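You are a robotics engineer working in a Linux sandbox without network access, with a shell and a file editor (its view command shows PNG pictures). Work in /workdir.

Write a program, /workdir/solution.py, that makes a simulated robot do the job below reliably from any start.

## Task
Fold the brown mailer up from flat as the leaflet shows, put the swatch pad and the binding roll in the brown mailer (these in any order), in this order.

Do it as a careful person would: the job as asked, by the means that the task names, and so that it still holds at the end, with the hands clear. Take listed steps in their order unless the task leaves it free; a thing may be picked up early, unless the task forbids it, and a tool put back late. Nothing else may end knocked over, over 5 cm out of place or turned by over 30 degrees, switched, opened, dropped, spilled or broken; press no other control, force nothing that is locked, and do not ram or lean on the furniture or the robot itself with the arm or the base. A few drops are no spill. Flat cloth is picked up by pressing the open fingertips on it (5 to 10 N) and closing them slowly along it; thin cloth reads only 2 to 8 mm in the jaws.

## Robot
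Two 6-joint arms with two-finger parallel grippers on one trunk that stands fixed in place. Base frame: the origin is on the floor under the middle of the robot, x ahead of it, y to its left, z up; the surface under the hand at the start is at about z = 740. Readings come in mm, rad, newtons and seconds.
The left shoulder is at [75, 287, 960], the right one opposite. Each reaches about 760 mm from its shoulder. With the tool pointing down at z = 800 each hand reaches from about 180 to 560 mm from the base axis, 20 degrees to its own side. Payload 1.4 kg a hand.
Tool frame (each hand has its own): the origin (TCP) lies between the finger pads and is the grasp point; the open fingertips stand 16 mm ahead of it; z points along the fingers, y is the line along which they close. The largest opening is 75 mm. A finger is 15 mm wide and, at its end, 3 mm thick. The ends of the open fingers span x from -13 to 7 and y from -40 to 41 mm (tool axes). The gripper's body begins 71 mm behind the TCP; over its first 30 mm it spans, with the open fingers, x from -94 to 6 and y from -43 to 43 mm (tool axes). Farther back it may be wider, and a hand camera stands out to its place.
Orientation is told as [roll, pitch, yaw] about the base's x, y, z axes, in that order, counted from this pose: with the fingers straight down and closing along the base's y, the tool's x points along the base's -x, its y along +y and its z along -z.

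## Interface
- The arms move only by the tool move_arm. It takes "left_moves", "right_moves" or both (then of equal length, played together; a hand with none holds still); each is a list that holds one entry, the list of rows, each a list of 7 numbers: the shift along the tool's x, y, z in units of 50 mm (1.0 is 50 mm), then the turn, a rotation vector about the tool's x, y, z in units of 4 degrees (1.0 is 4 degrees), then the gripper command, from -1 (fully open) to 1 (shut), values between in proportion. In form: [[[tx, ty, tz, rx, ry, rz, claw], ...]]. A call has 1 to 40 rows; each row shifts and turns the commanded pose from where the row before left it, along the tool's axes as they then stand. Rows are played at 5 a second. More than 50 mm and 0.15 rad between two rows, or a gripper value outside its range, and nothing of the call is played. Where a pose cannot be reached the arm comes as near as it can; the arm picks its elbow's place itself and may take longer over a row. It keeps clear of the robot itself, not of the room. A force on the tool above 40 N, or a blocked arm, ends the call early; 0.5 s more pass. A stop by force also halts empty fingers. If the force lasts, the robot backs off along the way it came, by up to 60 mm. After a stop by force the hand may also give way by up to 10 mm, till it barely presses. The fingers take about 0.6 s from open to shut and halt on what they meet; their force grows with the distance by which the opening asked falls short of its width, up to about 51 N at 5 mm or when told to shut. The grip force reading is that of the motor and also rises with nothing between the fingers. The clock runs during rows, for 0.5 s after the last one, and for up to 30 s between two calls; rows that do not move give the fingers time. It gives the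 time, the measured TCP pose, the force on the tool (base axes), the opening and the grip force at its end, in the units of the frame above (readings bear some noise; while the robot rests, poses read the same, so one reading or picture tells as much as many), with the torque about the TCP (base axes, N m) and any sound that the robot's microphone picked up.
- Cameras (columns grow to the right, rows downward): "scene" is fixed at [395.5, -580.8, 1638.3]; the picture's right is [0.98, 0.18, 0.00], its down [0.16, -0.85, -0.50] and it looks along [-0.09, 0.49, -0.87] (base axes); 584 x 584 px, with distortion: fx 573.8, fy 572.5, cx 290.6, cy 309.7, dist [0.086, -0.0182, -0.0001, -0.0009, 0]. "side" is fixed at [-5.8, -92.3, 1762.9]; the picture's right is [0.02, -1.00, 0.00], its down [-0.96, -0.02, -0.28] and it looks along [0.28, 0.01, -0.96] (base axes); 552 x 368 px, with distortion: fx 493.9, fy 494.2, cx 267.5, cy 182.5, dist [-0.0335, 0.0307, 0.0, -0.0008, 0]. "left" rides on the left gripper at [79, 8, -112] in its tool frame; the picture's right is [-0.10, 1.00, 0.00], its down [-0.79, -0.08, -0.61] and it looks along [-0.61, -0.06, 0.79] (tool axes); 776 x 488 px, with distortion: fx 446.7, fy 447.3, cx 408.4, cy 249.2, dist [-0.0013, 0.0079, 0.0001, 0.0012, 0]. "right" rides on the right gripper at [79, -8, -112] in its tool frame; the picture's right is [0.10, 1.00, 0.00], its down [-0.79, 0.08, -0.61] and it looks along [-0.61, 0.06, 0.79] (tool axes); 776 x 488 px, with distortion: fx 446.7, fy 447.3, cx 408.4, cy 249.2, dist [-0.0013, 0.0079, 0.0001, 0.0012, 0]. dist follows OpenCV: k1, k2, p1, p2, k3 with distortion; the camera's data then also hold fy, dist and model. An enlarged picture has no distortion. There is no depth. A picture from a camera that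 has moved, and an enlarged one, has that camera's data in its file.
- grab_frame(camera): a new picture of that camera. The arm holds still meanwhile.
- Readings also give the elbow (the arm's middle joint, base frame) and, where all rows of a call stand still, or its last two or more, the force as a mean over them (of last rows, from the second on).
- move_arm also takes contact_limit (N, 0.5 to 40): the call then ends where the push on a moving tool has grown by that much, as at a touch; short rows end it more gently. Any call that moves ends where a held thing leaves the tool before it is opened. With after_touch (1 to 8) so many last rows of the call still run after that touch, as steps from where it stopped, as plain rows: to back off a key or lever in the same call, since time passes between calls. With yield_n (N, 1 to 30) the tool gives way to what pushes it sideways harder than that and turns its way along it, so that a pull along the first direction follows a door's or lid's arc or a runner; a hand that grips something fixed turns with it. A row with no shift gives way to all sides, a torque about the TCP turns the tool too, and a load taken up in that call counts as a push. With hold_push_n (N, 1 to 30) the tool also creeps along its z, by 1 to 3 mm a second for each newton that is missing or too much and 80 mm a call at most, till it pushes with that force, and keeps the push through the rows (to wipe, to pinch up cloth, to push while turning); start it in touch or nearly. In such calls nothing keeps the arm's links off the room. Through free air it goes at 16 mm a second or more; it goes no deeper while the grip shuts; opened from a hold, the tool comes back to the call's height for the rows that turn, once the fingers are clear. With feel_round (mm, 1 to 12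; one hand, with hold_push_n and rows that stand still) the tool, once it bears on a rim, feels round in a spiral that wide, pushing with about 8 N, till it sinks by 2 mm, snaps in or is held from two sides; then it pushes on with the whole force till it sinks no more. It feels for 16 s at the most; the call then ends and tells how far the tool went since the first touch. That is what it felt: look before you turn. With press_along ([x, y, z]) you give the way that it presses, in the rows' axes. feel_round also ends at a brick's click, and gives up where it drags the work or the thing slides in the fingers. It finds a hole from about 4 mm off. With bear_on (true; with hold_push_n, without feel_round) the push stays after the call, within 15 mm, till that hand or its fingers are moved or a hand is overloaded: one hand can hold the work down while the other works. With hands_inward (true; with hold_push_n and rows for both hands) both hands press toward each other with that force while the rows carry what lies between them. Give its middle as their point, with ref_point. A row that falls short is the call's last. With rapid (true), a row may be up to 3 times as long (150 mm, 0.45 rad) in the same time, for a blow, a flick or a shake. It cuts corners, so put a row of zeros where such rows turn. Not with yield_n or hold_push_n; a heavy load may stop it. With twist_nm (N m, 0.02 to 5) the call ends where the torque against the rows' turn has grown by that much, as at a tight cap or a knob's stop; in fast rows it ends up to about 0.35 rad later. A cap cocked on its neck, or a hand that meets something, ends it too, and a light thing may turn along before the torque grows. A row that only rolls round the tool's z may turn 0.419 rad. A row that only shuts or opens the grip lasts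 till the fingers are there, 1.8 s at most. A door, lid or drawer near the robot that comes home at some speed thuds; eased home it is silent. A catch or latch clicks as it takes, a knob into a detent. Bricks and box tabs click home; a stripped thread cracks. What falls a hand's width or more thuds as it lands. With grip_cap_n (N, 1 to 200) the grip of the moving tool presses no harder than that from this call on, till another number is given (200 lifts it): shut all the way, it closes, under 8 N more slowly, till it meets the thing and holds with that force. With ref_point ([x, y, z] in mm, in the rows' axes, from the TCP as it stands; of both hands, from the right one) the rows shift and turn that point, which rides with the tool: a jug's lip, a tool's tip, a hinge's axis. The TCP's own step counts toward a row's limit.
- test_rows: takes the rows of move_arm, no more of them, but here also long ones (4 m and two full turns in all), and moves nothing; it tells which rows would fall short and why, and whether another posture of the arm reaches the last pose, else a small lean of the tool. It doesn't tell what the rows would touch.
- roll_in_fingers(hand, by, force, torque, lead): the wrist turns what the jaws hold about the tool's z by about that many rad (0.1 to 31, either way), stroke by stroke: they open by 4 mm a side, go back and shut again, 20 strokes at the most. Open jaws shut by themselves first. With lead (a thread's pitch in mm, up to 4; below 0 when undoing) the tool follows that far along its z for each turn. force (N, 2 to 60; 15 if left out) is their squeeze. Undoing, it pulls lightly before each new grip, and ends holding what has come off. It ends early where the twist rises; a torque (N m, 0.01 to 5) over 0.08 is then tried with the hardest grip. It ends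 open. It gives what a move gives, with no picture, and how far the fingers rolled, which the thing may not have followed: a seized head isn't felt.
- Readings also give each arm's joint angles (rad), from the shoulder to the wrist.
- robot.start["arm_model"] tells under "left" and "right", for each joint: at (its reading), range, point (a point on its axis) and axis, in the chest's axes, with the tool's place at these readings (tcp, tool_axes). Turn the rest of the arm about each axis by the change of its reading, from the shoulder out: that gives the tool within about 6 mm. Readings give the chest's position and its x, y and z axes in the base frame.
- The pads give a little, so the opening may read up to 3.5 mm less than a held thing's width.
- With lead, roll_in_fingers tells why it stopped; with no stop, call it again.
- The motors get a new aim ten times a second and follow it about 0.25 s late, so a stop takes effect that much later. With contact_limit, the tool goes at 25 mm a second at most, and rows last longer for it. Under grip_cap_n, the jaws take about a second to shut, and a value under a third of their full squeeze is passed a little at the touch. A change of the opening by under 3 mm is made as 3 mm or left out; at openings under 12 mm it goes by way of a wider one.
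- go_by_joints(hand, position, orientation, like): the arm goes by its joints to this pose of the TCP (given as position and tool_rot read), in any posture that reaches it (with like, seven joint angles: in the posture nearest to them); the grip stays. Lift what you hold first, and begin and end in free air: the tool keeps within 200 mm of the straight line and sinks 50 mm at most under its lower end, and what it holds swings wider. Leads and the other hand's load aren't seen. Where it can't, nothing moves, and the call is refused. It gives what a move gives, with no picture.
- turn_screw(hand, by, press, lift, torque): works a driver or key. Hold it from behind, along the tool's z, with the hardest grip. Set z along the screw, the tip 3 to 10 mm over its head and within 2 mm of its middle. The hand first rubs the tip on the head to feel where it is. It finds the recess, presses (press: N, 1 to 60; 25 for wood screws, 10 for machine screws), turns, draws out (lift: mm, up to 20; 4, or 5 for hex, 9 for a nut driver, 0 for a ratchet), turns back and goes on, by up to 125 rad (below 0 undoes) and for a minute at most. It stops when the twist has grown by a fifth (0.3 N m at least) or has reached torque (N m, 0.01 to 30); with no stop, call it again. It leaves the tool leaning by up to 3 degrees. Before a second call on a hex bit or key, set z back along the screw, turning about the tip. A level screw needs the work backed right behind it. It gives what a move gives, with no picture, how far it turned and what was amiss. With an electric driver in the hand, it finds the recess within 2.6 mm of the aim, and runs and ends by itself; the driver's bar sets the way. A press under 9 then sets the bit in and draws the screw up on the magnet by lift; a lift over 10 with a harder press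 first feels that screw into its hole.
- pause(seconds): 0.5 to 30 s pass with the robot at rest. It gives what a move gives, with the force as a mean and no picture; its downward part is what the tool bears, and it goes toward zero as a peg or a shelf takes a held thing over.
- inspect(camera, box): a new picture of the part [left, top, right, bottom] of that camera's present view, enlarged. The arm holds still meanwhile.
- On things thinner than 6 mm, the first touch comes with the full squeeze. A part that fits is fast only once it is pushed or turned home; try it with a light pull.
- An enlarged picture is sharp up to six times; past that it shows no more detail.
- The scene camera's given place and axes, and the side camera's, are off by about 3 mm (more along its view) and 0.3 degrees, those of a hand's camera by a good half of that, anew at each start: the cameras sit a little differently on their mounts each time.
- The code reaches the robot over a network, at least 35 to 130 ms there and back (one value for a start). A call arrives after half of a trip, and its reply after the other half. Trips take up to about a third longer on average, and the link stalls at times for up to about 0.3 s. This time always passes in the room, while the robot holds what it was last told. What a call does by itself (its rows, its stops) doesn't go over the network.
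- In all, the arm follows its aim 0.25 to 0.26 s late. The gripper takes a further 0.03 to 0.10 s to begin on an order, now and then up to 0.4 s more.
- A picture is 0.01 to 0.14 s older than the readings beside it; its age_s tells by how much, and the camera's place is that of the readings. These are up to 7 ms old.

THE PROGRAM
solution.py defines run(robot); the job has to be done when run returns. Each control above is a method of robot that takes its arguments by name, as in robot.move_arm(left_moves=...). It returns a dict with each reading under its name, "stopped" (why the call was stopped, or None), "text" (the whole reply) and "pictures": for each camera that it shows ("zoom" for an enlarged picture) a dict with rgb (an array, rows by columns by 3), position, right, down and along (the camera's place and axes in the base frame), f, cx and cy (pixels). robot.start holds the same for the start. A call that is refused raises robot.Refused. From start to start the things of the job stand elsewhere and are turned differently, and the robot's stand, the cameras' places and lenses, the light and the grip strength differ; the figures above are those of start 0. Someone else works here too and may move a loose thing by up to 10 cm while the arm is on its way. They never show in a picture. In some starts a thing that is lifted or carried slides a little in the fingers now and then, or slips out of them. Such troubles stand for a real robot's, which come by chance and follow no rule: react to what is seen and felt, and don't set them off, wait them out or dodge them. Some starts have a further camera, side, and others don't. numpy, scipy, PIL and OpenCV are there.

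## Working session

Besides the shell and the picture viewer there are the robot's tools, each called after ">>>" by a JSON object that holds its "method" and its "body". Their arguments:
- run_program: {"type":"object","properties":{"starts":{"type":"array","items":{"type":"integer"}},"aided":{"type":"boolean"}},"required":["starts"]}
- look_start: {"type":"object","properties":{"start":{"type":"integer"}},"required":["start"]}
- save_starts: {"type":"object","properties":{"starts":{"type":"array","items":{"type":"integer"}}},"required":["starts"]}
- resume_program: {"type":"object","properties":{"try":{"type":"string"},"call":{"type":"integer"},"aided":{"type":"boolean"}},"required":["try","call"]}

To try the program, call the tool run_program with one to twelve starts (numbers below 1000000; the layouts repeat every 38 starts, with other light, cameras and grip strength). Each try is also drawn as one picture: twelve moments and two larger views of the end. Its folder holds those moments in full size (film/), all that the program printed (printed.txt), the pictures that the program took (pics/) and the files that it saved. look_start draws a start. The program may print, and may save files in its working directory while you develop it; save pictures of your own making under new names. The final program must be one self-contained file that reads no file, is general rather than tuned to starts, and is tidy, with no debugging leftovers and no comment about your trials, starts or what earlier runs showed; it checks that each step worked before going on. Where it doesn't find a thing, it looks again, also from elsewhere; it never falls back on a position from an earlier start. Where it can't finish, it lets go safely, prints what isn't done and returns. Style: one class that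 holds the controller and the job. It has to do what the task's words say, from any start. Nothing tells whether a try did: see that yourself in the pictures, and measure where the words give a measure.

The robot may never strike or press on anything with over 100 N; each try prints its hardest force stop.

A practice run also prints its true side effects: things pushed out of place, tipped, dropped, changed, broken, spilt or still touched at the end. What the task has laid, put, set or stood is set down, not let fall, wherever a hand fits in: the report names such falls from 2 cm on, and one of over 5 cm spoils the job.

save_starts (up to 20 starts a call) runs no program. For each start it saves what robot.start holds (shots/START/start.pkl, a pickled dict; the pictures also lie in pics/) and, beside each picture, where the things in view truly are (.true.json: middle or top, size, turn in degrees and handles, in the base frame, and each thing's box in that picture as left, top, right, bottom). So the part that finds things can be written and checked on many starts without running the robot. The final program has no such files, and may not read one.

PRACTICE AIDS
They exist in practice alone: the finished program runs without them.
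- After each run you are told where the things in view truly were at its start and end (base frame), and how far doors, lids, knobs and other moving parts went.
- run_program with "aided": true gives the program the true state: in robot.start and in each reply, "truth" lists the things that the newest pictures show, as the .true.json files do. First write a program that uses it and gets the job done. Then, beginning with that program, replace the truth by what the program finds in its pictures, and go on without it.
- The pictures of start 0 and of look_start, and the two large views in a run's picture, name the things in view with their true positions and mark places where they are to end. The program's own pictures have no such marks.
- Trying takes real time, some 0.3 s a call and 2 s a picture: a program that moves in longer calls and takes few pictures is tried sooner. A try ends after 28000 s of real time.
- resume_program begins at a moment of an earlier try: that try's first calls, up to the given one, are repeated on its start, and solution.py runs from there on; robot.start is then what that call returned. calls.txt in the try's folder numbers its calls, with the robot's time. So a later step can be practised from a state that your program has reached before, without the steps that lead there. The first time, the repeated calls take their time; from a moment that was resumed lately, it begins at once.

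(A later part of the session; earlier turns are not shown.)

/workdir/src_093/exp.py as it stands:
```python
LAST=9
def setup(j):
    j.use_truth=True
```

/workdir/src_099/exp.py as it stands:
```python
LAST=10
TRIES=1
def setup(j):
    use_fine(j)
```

```bash
cd /workdir; ls; ls src; wc -l src/*.py solution.py; cat src/exp.py; cat b.sh g.sh f.sh
```

```text
b.sh
cal.py
caldata.py
cho.py
dev.py
dry.py
e.py
e1_.py
ed.py
f.sh
fits.pkl
g.sh
geo.py
grid0.pkl
grid1.pkl
layouts.pkl
lib.py
mk.sh
mont.py
n.sh
o1.txt
o2.txt
off.py
pics
r.sh
runs
scan0.pkl
scan1.pkl
sh.py
shots
smoke.py
solution.py
src
src_088
src_093
src_099
src_114
start0
sweep.pkl
t1.py
t10.py
t11.py
t12.py
t13.py
t14.py
t15.py
t16.py
t17.py
t18.py
t19.py
t2.py
t20.py
t21.py
t22.py
t23.py
t24.py
t25.py
t26.py
t27.py
t3.py
t30.py
t31.py
t32.py
t33.py
t34.py
t35.py
t36.py
t37.py
t38.py
t39.py
t4.py
t40.py
t41.py
t42.py
t43.py
t44.py
t5.py
t50.py
t51.py
t52.py
t6.py
t60.py
t61.py
t62.py
t63.py
t64.py
t65.py
t66.py
t67.py
t68.py
t69.py
t7.py
t70.py
t71.py
t72.py
t73.py
t74.py
t75.py
t76.py
t77.py
t78.py
t79.py
t8.py
t80.py
t81.py
t82.py
t83.py
t84.py
t85.py
t86.py
t87.py
t88.py
t9.py
top.py
v
vis.py
a2_eye.py
a3_room.py
a_head.py
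b_arm.py
c_see.py
d_job.py
e_pack.py
exp.py
fine.py
harness.py
   274 src/a2_eye.py
   132 src/a3_room.py
   210 src/a_head.py
   266 src/b_arm.py
   110 src/c_see.py
   393 src/d_job.py
   381 src/e_pack.py
     3 src/exp.py
     6 src/fine.py
   104 src/harness.py
  1879 solution.py
  3758 total
LAST=15
def setup(j):
    pass
cat src/a_head.py src/a2_eye.py src/a3_room.py src/b_arm.py src/c_see.py src/d_job.py src/e_pack.py src/harness.py src/fine.py src/exp.py > solution.py
#!/bin/bash
W=${W:-110} ./f.sh $1 | grep -v "saw" | grep -vE "\] (160,64|128,82|101,89|86,85|93,75|107,68|119,58|145,62|150,66|122,74|104,77|86,76|lift4|lift12|lift22|lift31|leg|probe|over1|slid:)"
#!/bin/bash
# f.sh run_dir_glob [pattern]
cat runs/$1*/notes.txt | grep -E "${2:-.}" | sed -E 's/ e\([^)]*\)//; s/leg \[[^]]*\] \[[^]]*\]/leg/' | cut -c1-${W:-110}
```

```bash
cd /workdir; cat src/a_head.py src/b_arm.py
```

```text
"""Folds the mailer up from its flat blank and packs the swatch pad and the binding roll.

Lengths are in mm, forces in N and angles in degrees, except for joint angles. Moves are
written in the mailer's frame: u toward the lid, v toward the moving hand's own side, z up.
"""
import re
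from collections import namedtuple
from contextlib import suppress
from functools import lru_cache, partial
from itertools import product

import cv2
import numpy as np
from scipy.optimize import least_squares
from scipy.spatial import ConvexHull, cKDTree
from scipy.spatial.transform import Rotation

HANDS = ('left', 'right')
SIDE = {'left': 1, 'right': -1}
TABLE = 740.0
TABLE_COLOUR, CARD_COLOUR = (82, 102, 123), (184, 154, 119)
CARD = 2.8
JAWS = 75.0
UP = np.array([0.0, 0.0, 1.0])
TIP = (0, 0, 16)
FINGERS_DOWN = np.diag([-1.0, 1.0, -1.0])

# The arm: link lengths, joint ranges, the motors' stiffness (N m / rad) and the joints' sag
# beyond the motors (degrees / N m).
UPPER_ARM, FOREARM, FOREARM_KINK, WRIST = 264.0, 252.2, 0.2408, 74.0
WRIST_TO_TCP = np.array([43.8, 0.0, 166.4])
JOINT_MIN = np.array([-2.58, -1.53, 0.035, -1.535, -1.535, -2.059])
JOINT_MAX = np.array([2.58, 2.05, 3.05, 1.535, 1.535, 2.059])
STIFFNESS = np.array([300.0, 330.0, 400.0, 17.0, 15.0, 9.0])
SAG = np.array([0.07, 0.075, 0.02, 0.55, 0.7, 0.7])

# A hand may not come nearer to the robot than this x while it is below this z.
CHEST_FRONT, CHEST_TOP = 162.0, 876.0

# The likely size of each error of an arm: joint zeros, sag and play of the joints,
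# turn and shift of the arm's foot, turn and shift of the hand's camera.
ARM_ERRORS = np.r_[[2.5] * 6, 1e-3, 0.02, 0.03, 0.2, 0.25, 0.2, [1e-3] * 3, 0.3, 0.2, 0.2,
                   1, 1, 0.4, 6, 6, 5, [0.2] * 3, 1.5, 1.5, 2]

# The places, and the tool's yaw, roll and lean, from which the hands view the flat blank.
SURVEY = (((-30, 150, 170), (0, 0, -5)), ((0, 160, 110), (0, -12, 20)),
          ((-10, 120, 100), (0, 35, 10)), ((40, 120, 120), (40, 45, -10)),
          ((0, 140, 150), (35, 10, 0)), ((10, 90, 120), (-10, 20, 35)),
          ((-10, 140, 150), (-45, 0, 5)), ((-40, 110, 100), (-80, -15, 30)),
          ((0, 130, 120), (-95, -45, 5)), ((40, 140, 110), (-90, 20, 0)),
          ((20, 170, 170), (-85, 0, -10)))

# How a hand sweeps an ear in: the ear's angle, the tool's yaw, roll and lean, and the place of
# the fingertips along and up the ear.
EAR_PATHS = {
    ('left', 'back'): ((-44, 77, 40, -18, 52, 39), (0, 36, 50, -4, 48, 36), (50, 30, 57, 6, 43, 25),
                       (100, 24, 52, 22, 40, 24), (158, 37, 52, 30, 41, 23)),
    ('right', 'back'): ((-40, 91, 41, -18, 52, 41), (0, 83, 31, -13, 48, 39),
                        (50, 72, 29, -19, 43, 25), (100, 38, 51, -4, 40, 24),
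                        (158, 37, 52, 30, 41, 23)),
    ('left', 'front'): ((-32, 79, 7, -39, 50, 24), (0, 66, 21, -34, 47, 22),
                        (50, 33, 26, -33, 43, 22), (100, 53, 23, -34, 40, 23),
                        (158, 62, 3, -41, 41, 22)),
    ('right', 'front'): ((-32, -98, -33, 34, 51, 22), (0, -107, -44, 31, 48, 22),
                         (50, -111, -36, 34, 43, 22), (100, -64, 18, 42, 41, 22),
                         (158, -86, 16, 48, 41, 22))}

# From where the right hand looks for the things: x, how far right of the mailer, yaw and lean.
LOOKOUTS = ((390, 290, 90, -25), (330, 330, 0, -12), (400, 400, 60, -10), (290, 230, 90, -15),
            (450, 300, 110, -10))

# Where a fingertip may press on the flat blank to drag it.
DRAG_SPOTS = ((-93, 92), (-90, 130), (-35, 132), (0, 92), (35, 132), (92, 130), (93, 92))

# The things to pack, in the order in which they go in: length, width and height.
ROLL, PAD = 'binding roll', 'swatch pad'
THINGS = {ROLL: (54, 54, 32), PAD: (93, 53, 25)}

# One waypoint: the tool point `ref` goes to `point`, and the tool pushes there with `push`.
Step = namedtuple('Step', 'point turn opening push ref speed rows',
                  defaults=(None, None, (0, 0, 0), TIP, 30, 1))
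Order = namedtuple('Order', 'place turn opening')
Push = namedtuple('Push', 'force ref')
NO_PUSH = Push(np.zeros(3), np.zeros(3))
Panel = namedtuple('Panel', 'parent hinge axis corners')
View = namedtuple('View', 'position axes focal centre dist colour card table')
Edges = namedtuple('Edges', 'chosen flat pixels across')
Fit = namedtuple('Fit', 'view pose angles edges pose_doubt angle_doubt')


class Trouble(Exception):
    """A step did not work."""


def vec(*values):
    return np.array(values, float)


def spin(vector):
    """The rotation matrix of a rotation vector in degrees."""
    return cv2.Rodrigues(np.radians(np.asarray(vector, float)))[0]


def spin_of(matrix):
    return Rotation.from_matrix(matrix).as_rotvec(degrees=True)


def tool(yaw, roll=0, lean=0):
    """Fingers down, then leaned toward the camera, rolled toward the +y finger and yawed."""
    return spin((0, 0, yaw)) @ spin((-roll, 0, 0)) @ spin((0, -lean, 0)) @ FINGERS_DOWN


OVERVIEW = Step((-70, 220, 150), tool(-20, 5, 8))
BOX_VIEW = Step((-20, 185, 165), tool(-90), JAWS)


def drawn_back(step, far, up):
    """The step, taken back along the fingers and raised."""
    return step._replace(point=step.point - far * step.turn[:, 2] + up * UP)


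def blend(x, table):
    """Interpolates the rows of a table whose first column is x."""
    table = np.array(table, float)
    return np.array([np.interp(x, table[:, 0], column) for column in table[:, 1:].T])


def subdivide(orders):
    """The orders, with more put between them wherever one row of move_arm would be too long."""
    close = orders[:1]
    for last, order in zip(orders, orders[1:]):
        shift, swing = order.place - last.place, spin_of(last.turn.T @ order.turn)
        count = int(max(np.linalg.norm(shift) / 49, np.linalg.norm(swing) / 8.5)) + 1
        close += [Order(last.place + shift * part, last.turn @ spin(swing * part), order.opening)
                  for part in np.arange(1, count) / count] + [order]
    return close


def row_between(last, order):
    return np.r_[(order.place - last.place) @ last.turn / 50, spin_of(last.turn.T @ order.turn) / 4,
                 np.clip(1 - 2 * order.opening / JAWS, -1, 1)].round(7).tolist()


def inside(corners, points):
    """Which points lie in a convex polygon."""
    edges = np.roll(corners, -1, 0) - corners
    sides = (edges[:, 0] * (points[..., None, 1] - corners[:, 1])
             - edges[:, 1] * (points[..., None, 0] - corners[:, 0]))
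    return (sides >= 0).all(-1) | (sides <= 0).all(-1)


def mailer_panels():
    """The panels of the flat blank, each with the hinge that joins it to its parent."""
    def across(*half):
        return np.array(half + tuple((u, -v) for u, v in half[::-1]), float)

    panels = {
        'floor': Panel(None, None, None, across((-64, 103.3), (64, 103.3))),
        'front': Panel('floor', (-64, 0), (0, 1), across((-122, 101.4), (-64, 101.4))),
        'back': Panel('floor', (64, 0), (0, -1), across((64, 101.4), (122, 101.4))),
        'lid': Panel('back', (122, 0), (0, -1), across((122, 93), (247, 93))),
        'tuck': Panel('lid', (247, 0), (0, -1),
                      across((247, 88), (278, 88), (288, 85), (295.5, 77), (299, 65)))}
    ear = [(67, 100), (120, 100), (117.7, 135), (104, 161), (70, 161), (67, 157)]
    wing = [(126, 92), (129, 104), (138, 117), (155, 129.5), (178, 142), (223, 142), (240, 92)]
    for hand, s in SIDE.items():
        for name, parent, hinge, corners in (
                ('front ear', 'front', 100, [(-u, v) for u, v in ear]),
                ('back ear', 'back', 100, ear),
                ('wing', 'lid', 92, wing),
                ('outer', 'floor', 103.3,
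                 [(-65.4, 103.3), (65.4, 103.3), (65.4, 161.3), (-65.4, 161.3)]),
                ('top', f'{hand} outer', 161.3,
                 [(-65.4, 161.3), (65.4, 161.3), (62, 168), (-62, 168)]),
                ('inner', f'{hand} top', 168, [(-62, 168), (62, 168), (58.7, 225), (-58.7, 225)]),
                ('back tab', f'{hand} inner', 225,
                 [(22, 225), (47, 225), (45.5, 228), (23.5, 228)]),
                ('front tab', f'{hand} inner', 225,
                 [(-22, 225), (-47, 225), (-45.5, 228), (-23.5, 228)])):
            panels[f'{hand} {name}'] = Panel(parent, (0, s * hinge), (s, 0),
                                             np.array(corners) * (1.0, s))
    return panels


PANELS = mailer_panels()


def fold(angles):
    """Each panel's turn and shift from the flat blank, for the given crease angles."""
    frames = {'floor': (np.eye(3), np.zeros(3))}
    for name, panel in list(PANELS.items())[1:]:
        turn = spin(vec(*panel.axis, 0) * angles.get(name, 0))
        hinge = vec(*panel.hinge, CARD / 2)
        parent_turn, parent_shift = frames[panel.parent]
        frames[name] = parent_turn @ turn, parent_shift + parent_turn @ (hinge - turn @ hinge)
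    return frames


def touch(names, angles, spot, turn):
    """Where the tip is when the shut fingers bear on the panels' outside, over a flat spot."""
    back = np.arange(66.0)
    half = np.interp(back, (0, 10, 25, 45, 65), (2.5, 4, 7, 14, 22))
    finger = np.vstack([np.c_[x, y, -back] for x in (5.5 + 0 * back, -6 - back)
                        for y in (half, -half)])
    panel_turn, panel_shift = fold(angles)[names[0]]
    finger = finger @ turn.T @ panel_turn + (*spot, 0)
    over = np.any([inside(PANELS[name].corners, finger) for name in names], 0)
    return panel_turn @ (*spot, -finger[over, 2].max()) + panel_shift


class MailerJob:
    """The controller of both arms and the job that they do."""

    def __init__(self, robot):
        self.robot = robot
        self.reading = robot.start
        self.errors = {hand: np.zeros(len(ARM_ERRORS)) for hand in HANDS}
        self.order, self.aim, self.push, self.mount = {}, {}, {}, {}
        self.opening = {hand: JAWS for hand in HANDS}
        self.pose = np.zeros(3)
        self.angles = {}
        self.clicks = 0
        self.things = {}
        self.table = self.clutter = self.berth = None
        for hand in HANDS:
            self.take_stock(hand)
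            view, (place, turn) = view_of(robot.start['pictures'][hand]), self.read_pose(hand)
            self.mount[hand] = (view.position - place) @ turn, view.axes @ turn

    # ---- Kinematics

    @staticmethod
    def shoulder(hand):
        return vec(60, 300 * SIDE[hand], 960)

    def forward(self, hand, q):
        """The TCP's place and turn, and a point on each joint's axis with that axis."""
        heading = spin((0, 0, np.degrees(q[0])))
        out, across = heading[:, 0], heading[:, 1]
        shoulder = self.shoulder(hand) + 20 * out
        elbow = shoulder + UPPER_ARM * (np.sin(q[1]) * out + np.cos(q[1]) * UP)
        bend = q[1] + q[2] - FOREARM_KINK
        wrist = elbow + FOREARM * (np.sin(bend) * out + np.cos(bend) * UP)
        pitched = heading @ spin((0, np.degrees(q[1:4].sum()) - 90, 0))
        flange = wrist + WRIST * pitched[:, 0]
        turn = (pitched @ spin((0, 0, np.degrees(q[4]))) @ spin((-np.degrees(q[5]), 0, 0))
                @ spin((0, 90, 0)))
        points = np.array([self.shoulder(hand), shoulder, elbow, wrist, flange, flange])
        axes = np.array([UP, across, across, across, pitched[:, 2], -turn[:, 2]])
        return flange + turn @ WRIST_TO_TCP, turn, points, axes

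    def inverse(self, hand, place, turn):
        """The joint angles of a pose, and how far (mm) it lies inside the arm's reach."""
        flange = place - turn @ WRIST_TO_TCP - self.shoulder(hand)
        heading = np.arctan2(flange[1], flange[0])
        out = vec(np.cos(heading), np.sin(heading), 0)
        across = vec(-out[1], out[0], 0)
        pitch = np.arctan2(-turn[2, 2], turn[:, 2] @ out)
        ahead = np.cos(pitch) * out - np.sin(pitch) * UP
        above = np.sin(pitch) * out + np.cos(pitch) * UP
        wrist = flange - WRIST * ahead - 20 * out
        span = np.linalg.norm(wrist)
        bend = np.arccos(np.clip((span ** 2 - UPPER_ARM ** 2 - FOREARM ** 2)
                                 / (2 * UPPER_ARM * FOREARM), -1, 1))
        lift = (np.arctan2(wrist @ out, wrist[2])
                - np.arctan2(FOREARM * np.sin(bend), UPPER_ARM + FOREARM * np.cos(bend)))
        elbow = bend + FOREARM_KINK
        q = vec(heading, lift, elbow, pitch - lift - elbow + np.pi / 2,
                np.arcsin(np.clip(turn[:, 2] @ across, -1, 1)),
                np.arctan2(-turn[:, 1] @ above, -turn[:, 0] @ above))
        room = 200 * np.minimum(q - JOINT_MIN, JOINT_MAX - q).min()
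        return q, min(room, UPPER_ARM + FOREARM - span)

    def posture(self, hand, place, turn, push=NO_PUSH):
        """A pose's joint angles, and the joints' torques from the arm's weight and from a push."""
        q = self.inverse(hand, place, turn)[0]
        _, _, points, axes = self.forward(hand, q)

        def torques(at, force):
            return (np.cross(at - points, force) * axes).sum(1) / 1000

        weight = sum(torques(centre, -9.81 * mass * UP) * (np.arange(6) < joints)
                     for centre, mass, joints in ((points[2], 1.0, 2), (points[3], 0.8, 3),
                                                  (points[4], 0.4, 4),
                                                  (place + turn @ (-44, 0, -120), 1.0, 6)))
        return q, weight, torques(place + turn @ push.ref, push.force)

    def corrected(self, hand, posture, errors):
        """Where the tool truly is when the motors read this posture."""
        q, weight, effort = posture
        load = weight - effort
        off = errors[:6] + (SAG + errors[6:12]) * load + errors[12:18] * np.tanh(load / 0.05)
        place, turn, _, _ = self.forward(hand, q + np.radians(off))
        foot, tilt = self.shoulder(hand), spin(errors[18:21])
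        return foot + tilt @ (place - foot) + errors[21:24], tilt @ turn

    def order_for(self, hand, place, turn, push):
        """The pose to order so that the soft arm truly gets there and pushes with that force."""
        order_place, order_turn = place, turn
        for _ in range(3):
            posture = self.posture(hand, order_place, order_turn, push)
            got_place, got_turn = self.corrected(hand, posture, self.errors[hand])
            order_place = order_place + place - got_place
            order_turn = turn @ got_turn.T @ order_turn
        q, room = self.inverse(hand, order_place, order_turn)
        order_place, order_turn, _, _ = self.forward(
            hand, np.clip(q + posture[2] / STIFFNESS, JOINT_MIN, JOINT_MAX))
        too_near = max(-chest_gap(order_place, order_turn), 0)
        if room < 0 or too_near > 30:
            raise Trouble(f'the {hand} hand cannot reach {place.round()}')
        return order_place + (too_near, 0, 0), order_turn

    # ---- Readings

    def read_pose(self, hand):
        turn = Rotation.from_euler('xyz', self.reading[f'{hand}_tool_rot']).as_matrix()
        return vec(*self.reading[f'{hand}_position']), turn @ FINGERS_DOWN

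    def true_pose(self, hand):
        return self.corrected(hand, self.posture(hand, *self.read_pose(hand), self.push[hand]),
                              self.errors[hand])

    def take_stock(self, hand):
        """Plans the hand's next move from where it stands now."""
        self.push[hand] = NO_PUSH
        self.order[hand] = Order(*self.read_pose(hand), self.opening[hand])
        self.aim[hand] = self.true_pose(hand)

    def frame(self, hand, pose=None):
        """The origin and axes of the mailer's frame, and the mirror for this hand's side."""
        x, y, yaw = self.pose if pose is None else pose
        mirror = np.diag([1.0, SIDE[hand], 1.0])
        return vec(x, y, TABLE), spin((0, 0, yaw)) @ mirror, mirror

    def tip(self, hand, ref=TIP):
        """Where a point of the tool is in the mailer's frame."""
        origin, axes, mirror = self.frame(hand)
        place, turn = self.true_pose(hand)
        return (place + turn @ mirror @ ref - origin) @ axes

    def width(self, hand):
        return self.reading[f'{hand}_grip_width']

    def bearing(self, hand):
        """How hard the tool presses down."""
        return self.reading[f'{hand}_wrist_force'][2]

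    # ---- Moves

    def target(self, hand, step, pose=None):
        """The TCP's place and turn in the base frame at a step."""
        origin, axes, mirror = self.frame(hand, pose)
        turn = self.aim[hand][1] if step.turn is None else axes @ step.turn @ mirror
        return origin + axes @ step.point - turn @ mirror @ step.ref, turn

    def room(self, hand, steps, pose=None):
        """How far (mm) the worst of these steps lies inside the arm's reach."""
        return min(self.inverse(hand, *self.target(hand, step, pose))[1] for step in steps)

    def row(self, hand, place, turn, opening, push=NO_PUSH):
        """Takes this as the hand's new aim, and gives the order that leads there."""
        order = Order(*self.order_for(hand, place, turn, push), opening)
        self.aim[hand], self.opening[hand], self.push[hand] = (place, turn), opening, push
        return order

    def straight(self, hand, steps):
        """The orders that go through the steps on straight lines."""
        _, axes, mirror = self.frame(hand)
        rows = []
        for step in steps:
            ref = mirror @ step.ref
            (place, turn), opening, push = self.aim[hand], self.opening[hand], self.push[hand].force
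            goal_place, goal_turn = self.target(hand, step)
            start = place + turn @ ref
            shift, swing = goal_place + goal_turn @ ref - start, spin_of(turn.T @ goal_turn)
            spread = 0 if step.opening is None else step.opening - opening
            extra = axes @ step.push - push
            count = int(np.ceil(max(step.rows, np.linalg.norm(shift) / step.speed,
                                    np.linalg.norm(swing) / 7, np.linalg.norm(extra) / 8)))
            for part in np.arange(1, count + 1) / count:
                now = turn @ spin(swing * part)
                rows.append(self.row(hand, start + shift * part - now @ ref, now,
                                     opening + spread * part, Push(push + extra * part, ref)))
        return rows

    def play(self, orders, carrying=False, **options):
        """Plays each hand's orders, and takes them up again where a mere brush has ended them."""
        moving = list(orders)
        for _ in range(8):
            stop, orders = self.send(orders, options)
            if not stop:
                return
            meant = {hand: orders.get(hand) or [self.order[hand]] for hand in HANDS}
            for hand in HANDS:
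                self.order[hand] = Order(*self.read_pose(hand), self.order[hand].opening)
            if carrying or 'held thing' not in stop:
                break
            self.note('brush')
            orders = {hand: some[:1] + some for hand, some in meant.items()}
        for hand in HANDS:
            if hand in moving:
                self.take_stock(hand)
            else:
                self.send({hand: meant[hand][-1:] * 3}, {})
        raise Trouble(f'a move ended early ({stop})')

    def send(self, orders, options):
        """Calls move_arm; if it stops, tells why and which orders are left."""
        rows = {hand: subdivide([self.order[hand], *some]) for hand, some in orders.items()}
        count = max(map(len, rows.values()))
        rows = {hand: some + some[-1:] * (count - len(some)) for hand, some in rows.items()}
        for first in range(0, count - 1, 40):
            self.reading = self.robot.move_arm(**options, **{
                f'{hand}_moves': [list(map(row_between, some[first:first + 40], some[first + 1:]))]
                for hand, some in rows.items()})
            self.clicks += self.reading['text'].count('click')
            stop = self.reading['stopped'] or ''.join(key for key in self.reading if 'reach' in key)
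            if stop:
                reached = first + int((re.findall(r'row (\d+)', stop) or [1])[0])
                return stop, {hand: some[reached:] for hand, some in rows.items()}
        self.order.update({hand: some[-1] for hand, some in rows.items()})
        return None, {}

    def move(self, hand, *steps, **options):
        self.play({hand: self.straight(hand, steps)}, **options)

    def grip(self, hand, opening, **options):
        """Opens or shuts the fingers in one go, with the arm held still."""
        self.opening[hand] = opening
        self.play({hand: [self.order[hand]._replace(opening=opening)] * 4}, **options)

    def land(self, hand, step):
        """Lowers the tool till it bears on what lies near a step; tells how much higher that is."""
        self.move(hand, drawn_back(step, 0, 18), drawn_back(step, 0, 14))
        free = self.bearing(hand)
        for height in np.arange(11, -8, -2.5):
            self.move(hand, drawn_back(step, 0, height))
            if self.bearing(hand) > free + 6:
                break
        return self.tip(hand, step.ref)[2] - step.point[2]

    def lack(self, hand, step):
        """The further push that would bring the soft arm to this step's point."""
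        _, axes, mirror = self.frame(hand)
        place, turn, points, hinges = self.forward(hand, self.inverse(hand, *self.aim[hand])[0])
        levers = np.cross(hinges, place + turn @ mirror @ step.ref - points) @ axes
        give = levers.T * (1 / STIFFNESS + np.radians(SAG)) @ levers / 1000
        return np.linalg.solve(give + 0.2 * np.eye(3), step.point - self.tip(hand, step.ref))

    def follow(self, hand, *legs):
        """Moves leg by leg against the card's spring, and adds the push that has been lacking."""
        extra = np.zeros(3)
        for leg in legs:
            self.move(hand, *(step._replace(push=step.push + extra) for step in leg))
            self.note(f'leg {leg[-1].point.round()} {(leg[-1].push + extra).round()}')
            extra += np.clip(0.75 * self.lack(hand, leg[-1]), -5, 5)
            extra *= 16 / max(np.linalg.norm(extra), 16)

    def swing(self, hand, step):
        """The orders that turn the joints evenly to a step, through free air."""
        start = self.inverse(hand, *self.aim[hand])[0]
        goal = self.inverse(hand, *self.target(hand, step))[0]
        path = [self.forward(hand, q)[:2] for q in np.linspace(start, goal, 9)]
        length = sum(max(np.linalg.norm(b[0] - a[0]) / 42,
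                         np.linalg.norm(spin_of(a[1].T @ b[1])) / 7.5)
                     for a, b in zip(path, path[1:]))
        opening = self.opening[hand] if step.opening is None else step.opening
        return [self.row(hand, *self.forward(hand, q)[:2], opening)
                for q in np.linspace(start, goal, int(length) + 2)[1:]]

    def travel(self, hand, *steps, **options):
        self.play({hand: [row for step in steps for row in self.swing(hand, step)]}, **options)

    def wait(self, seconds):
        self.reading = self.robot.pause(seconds=seconds)
```

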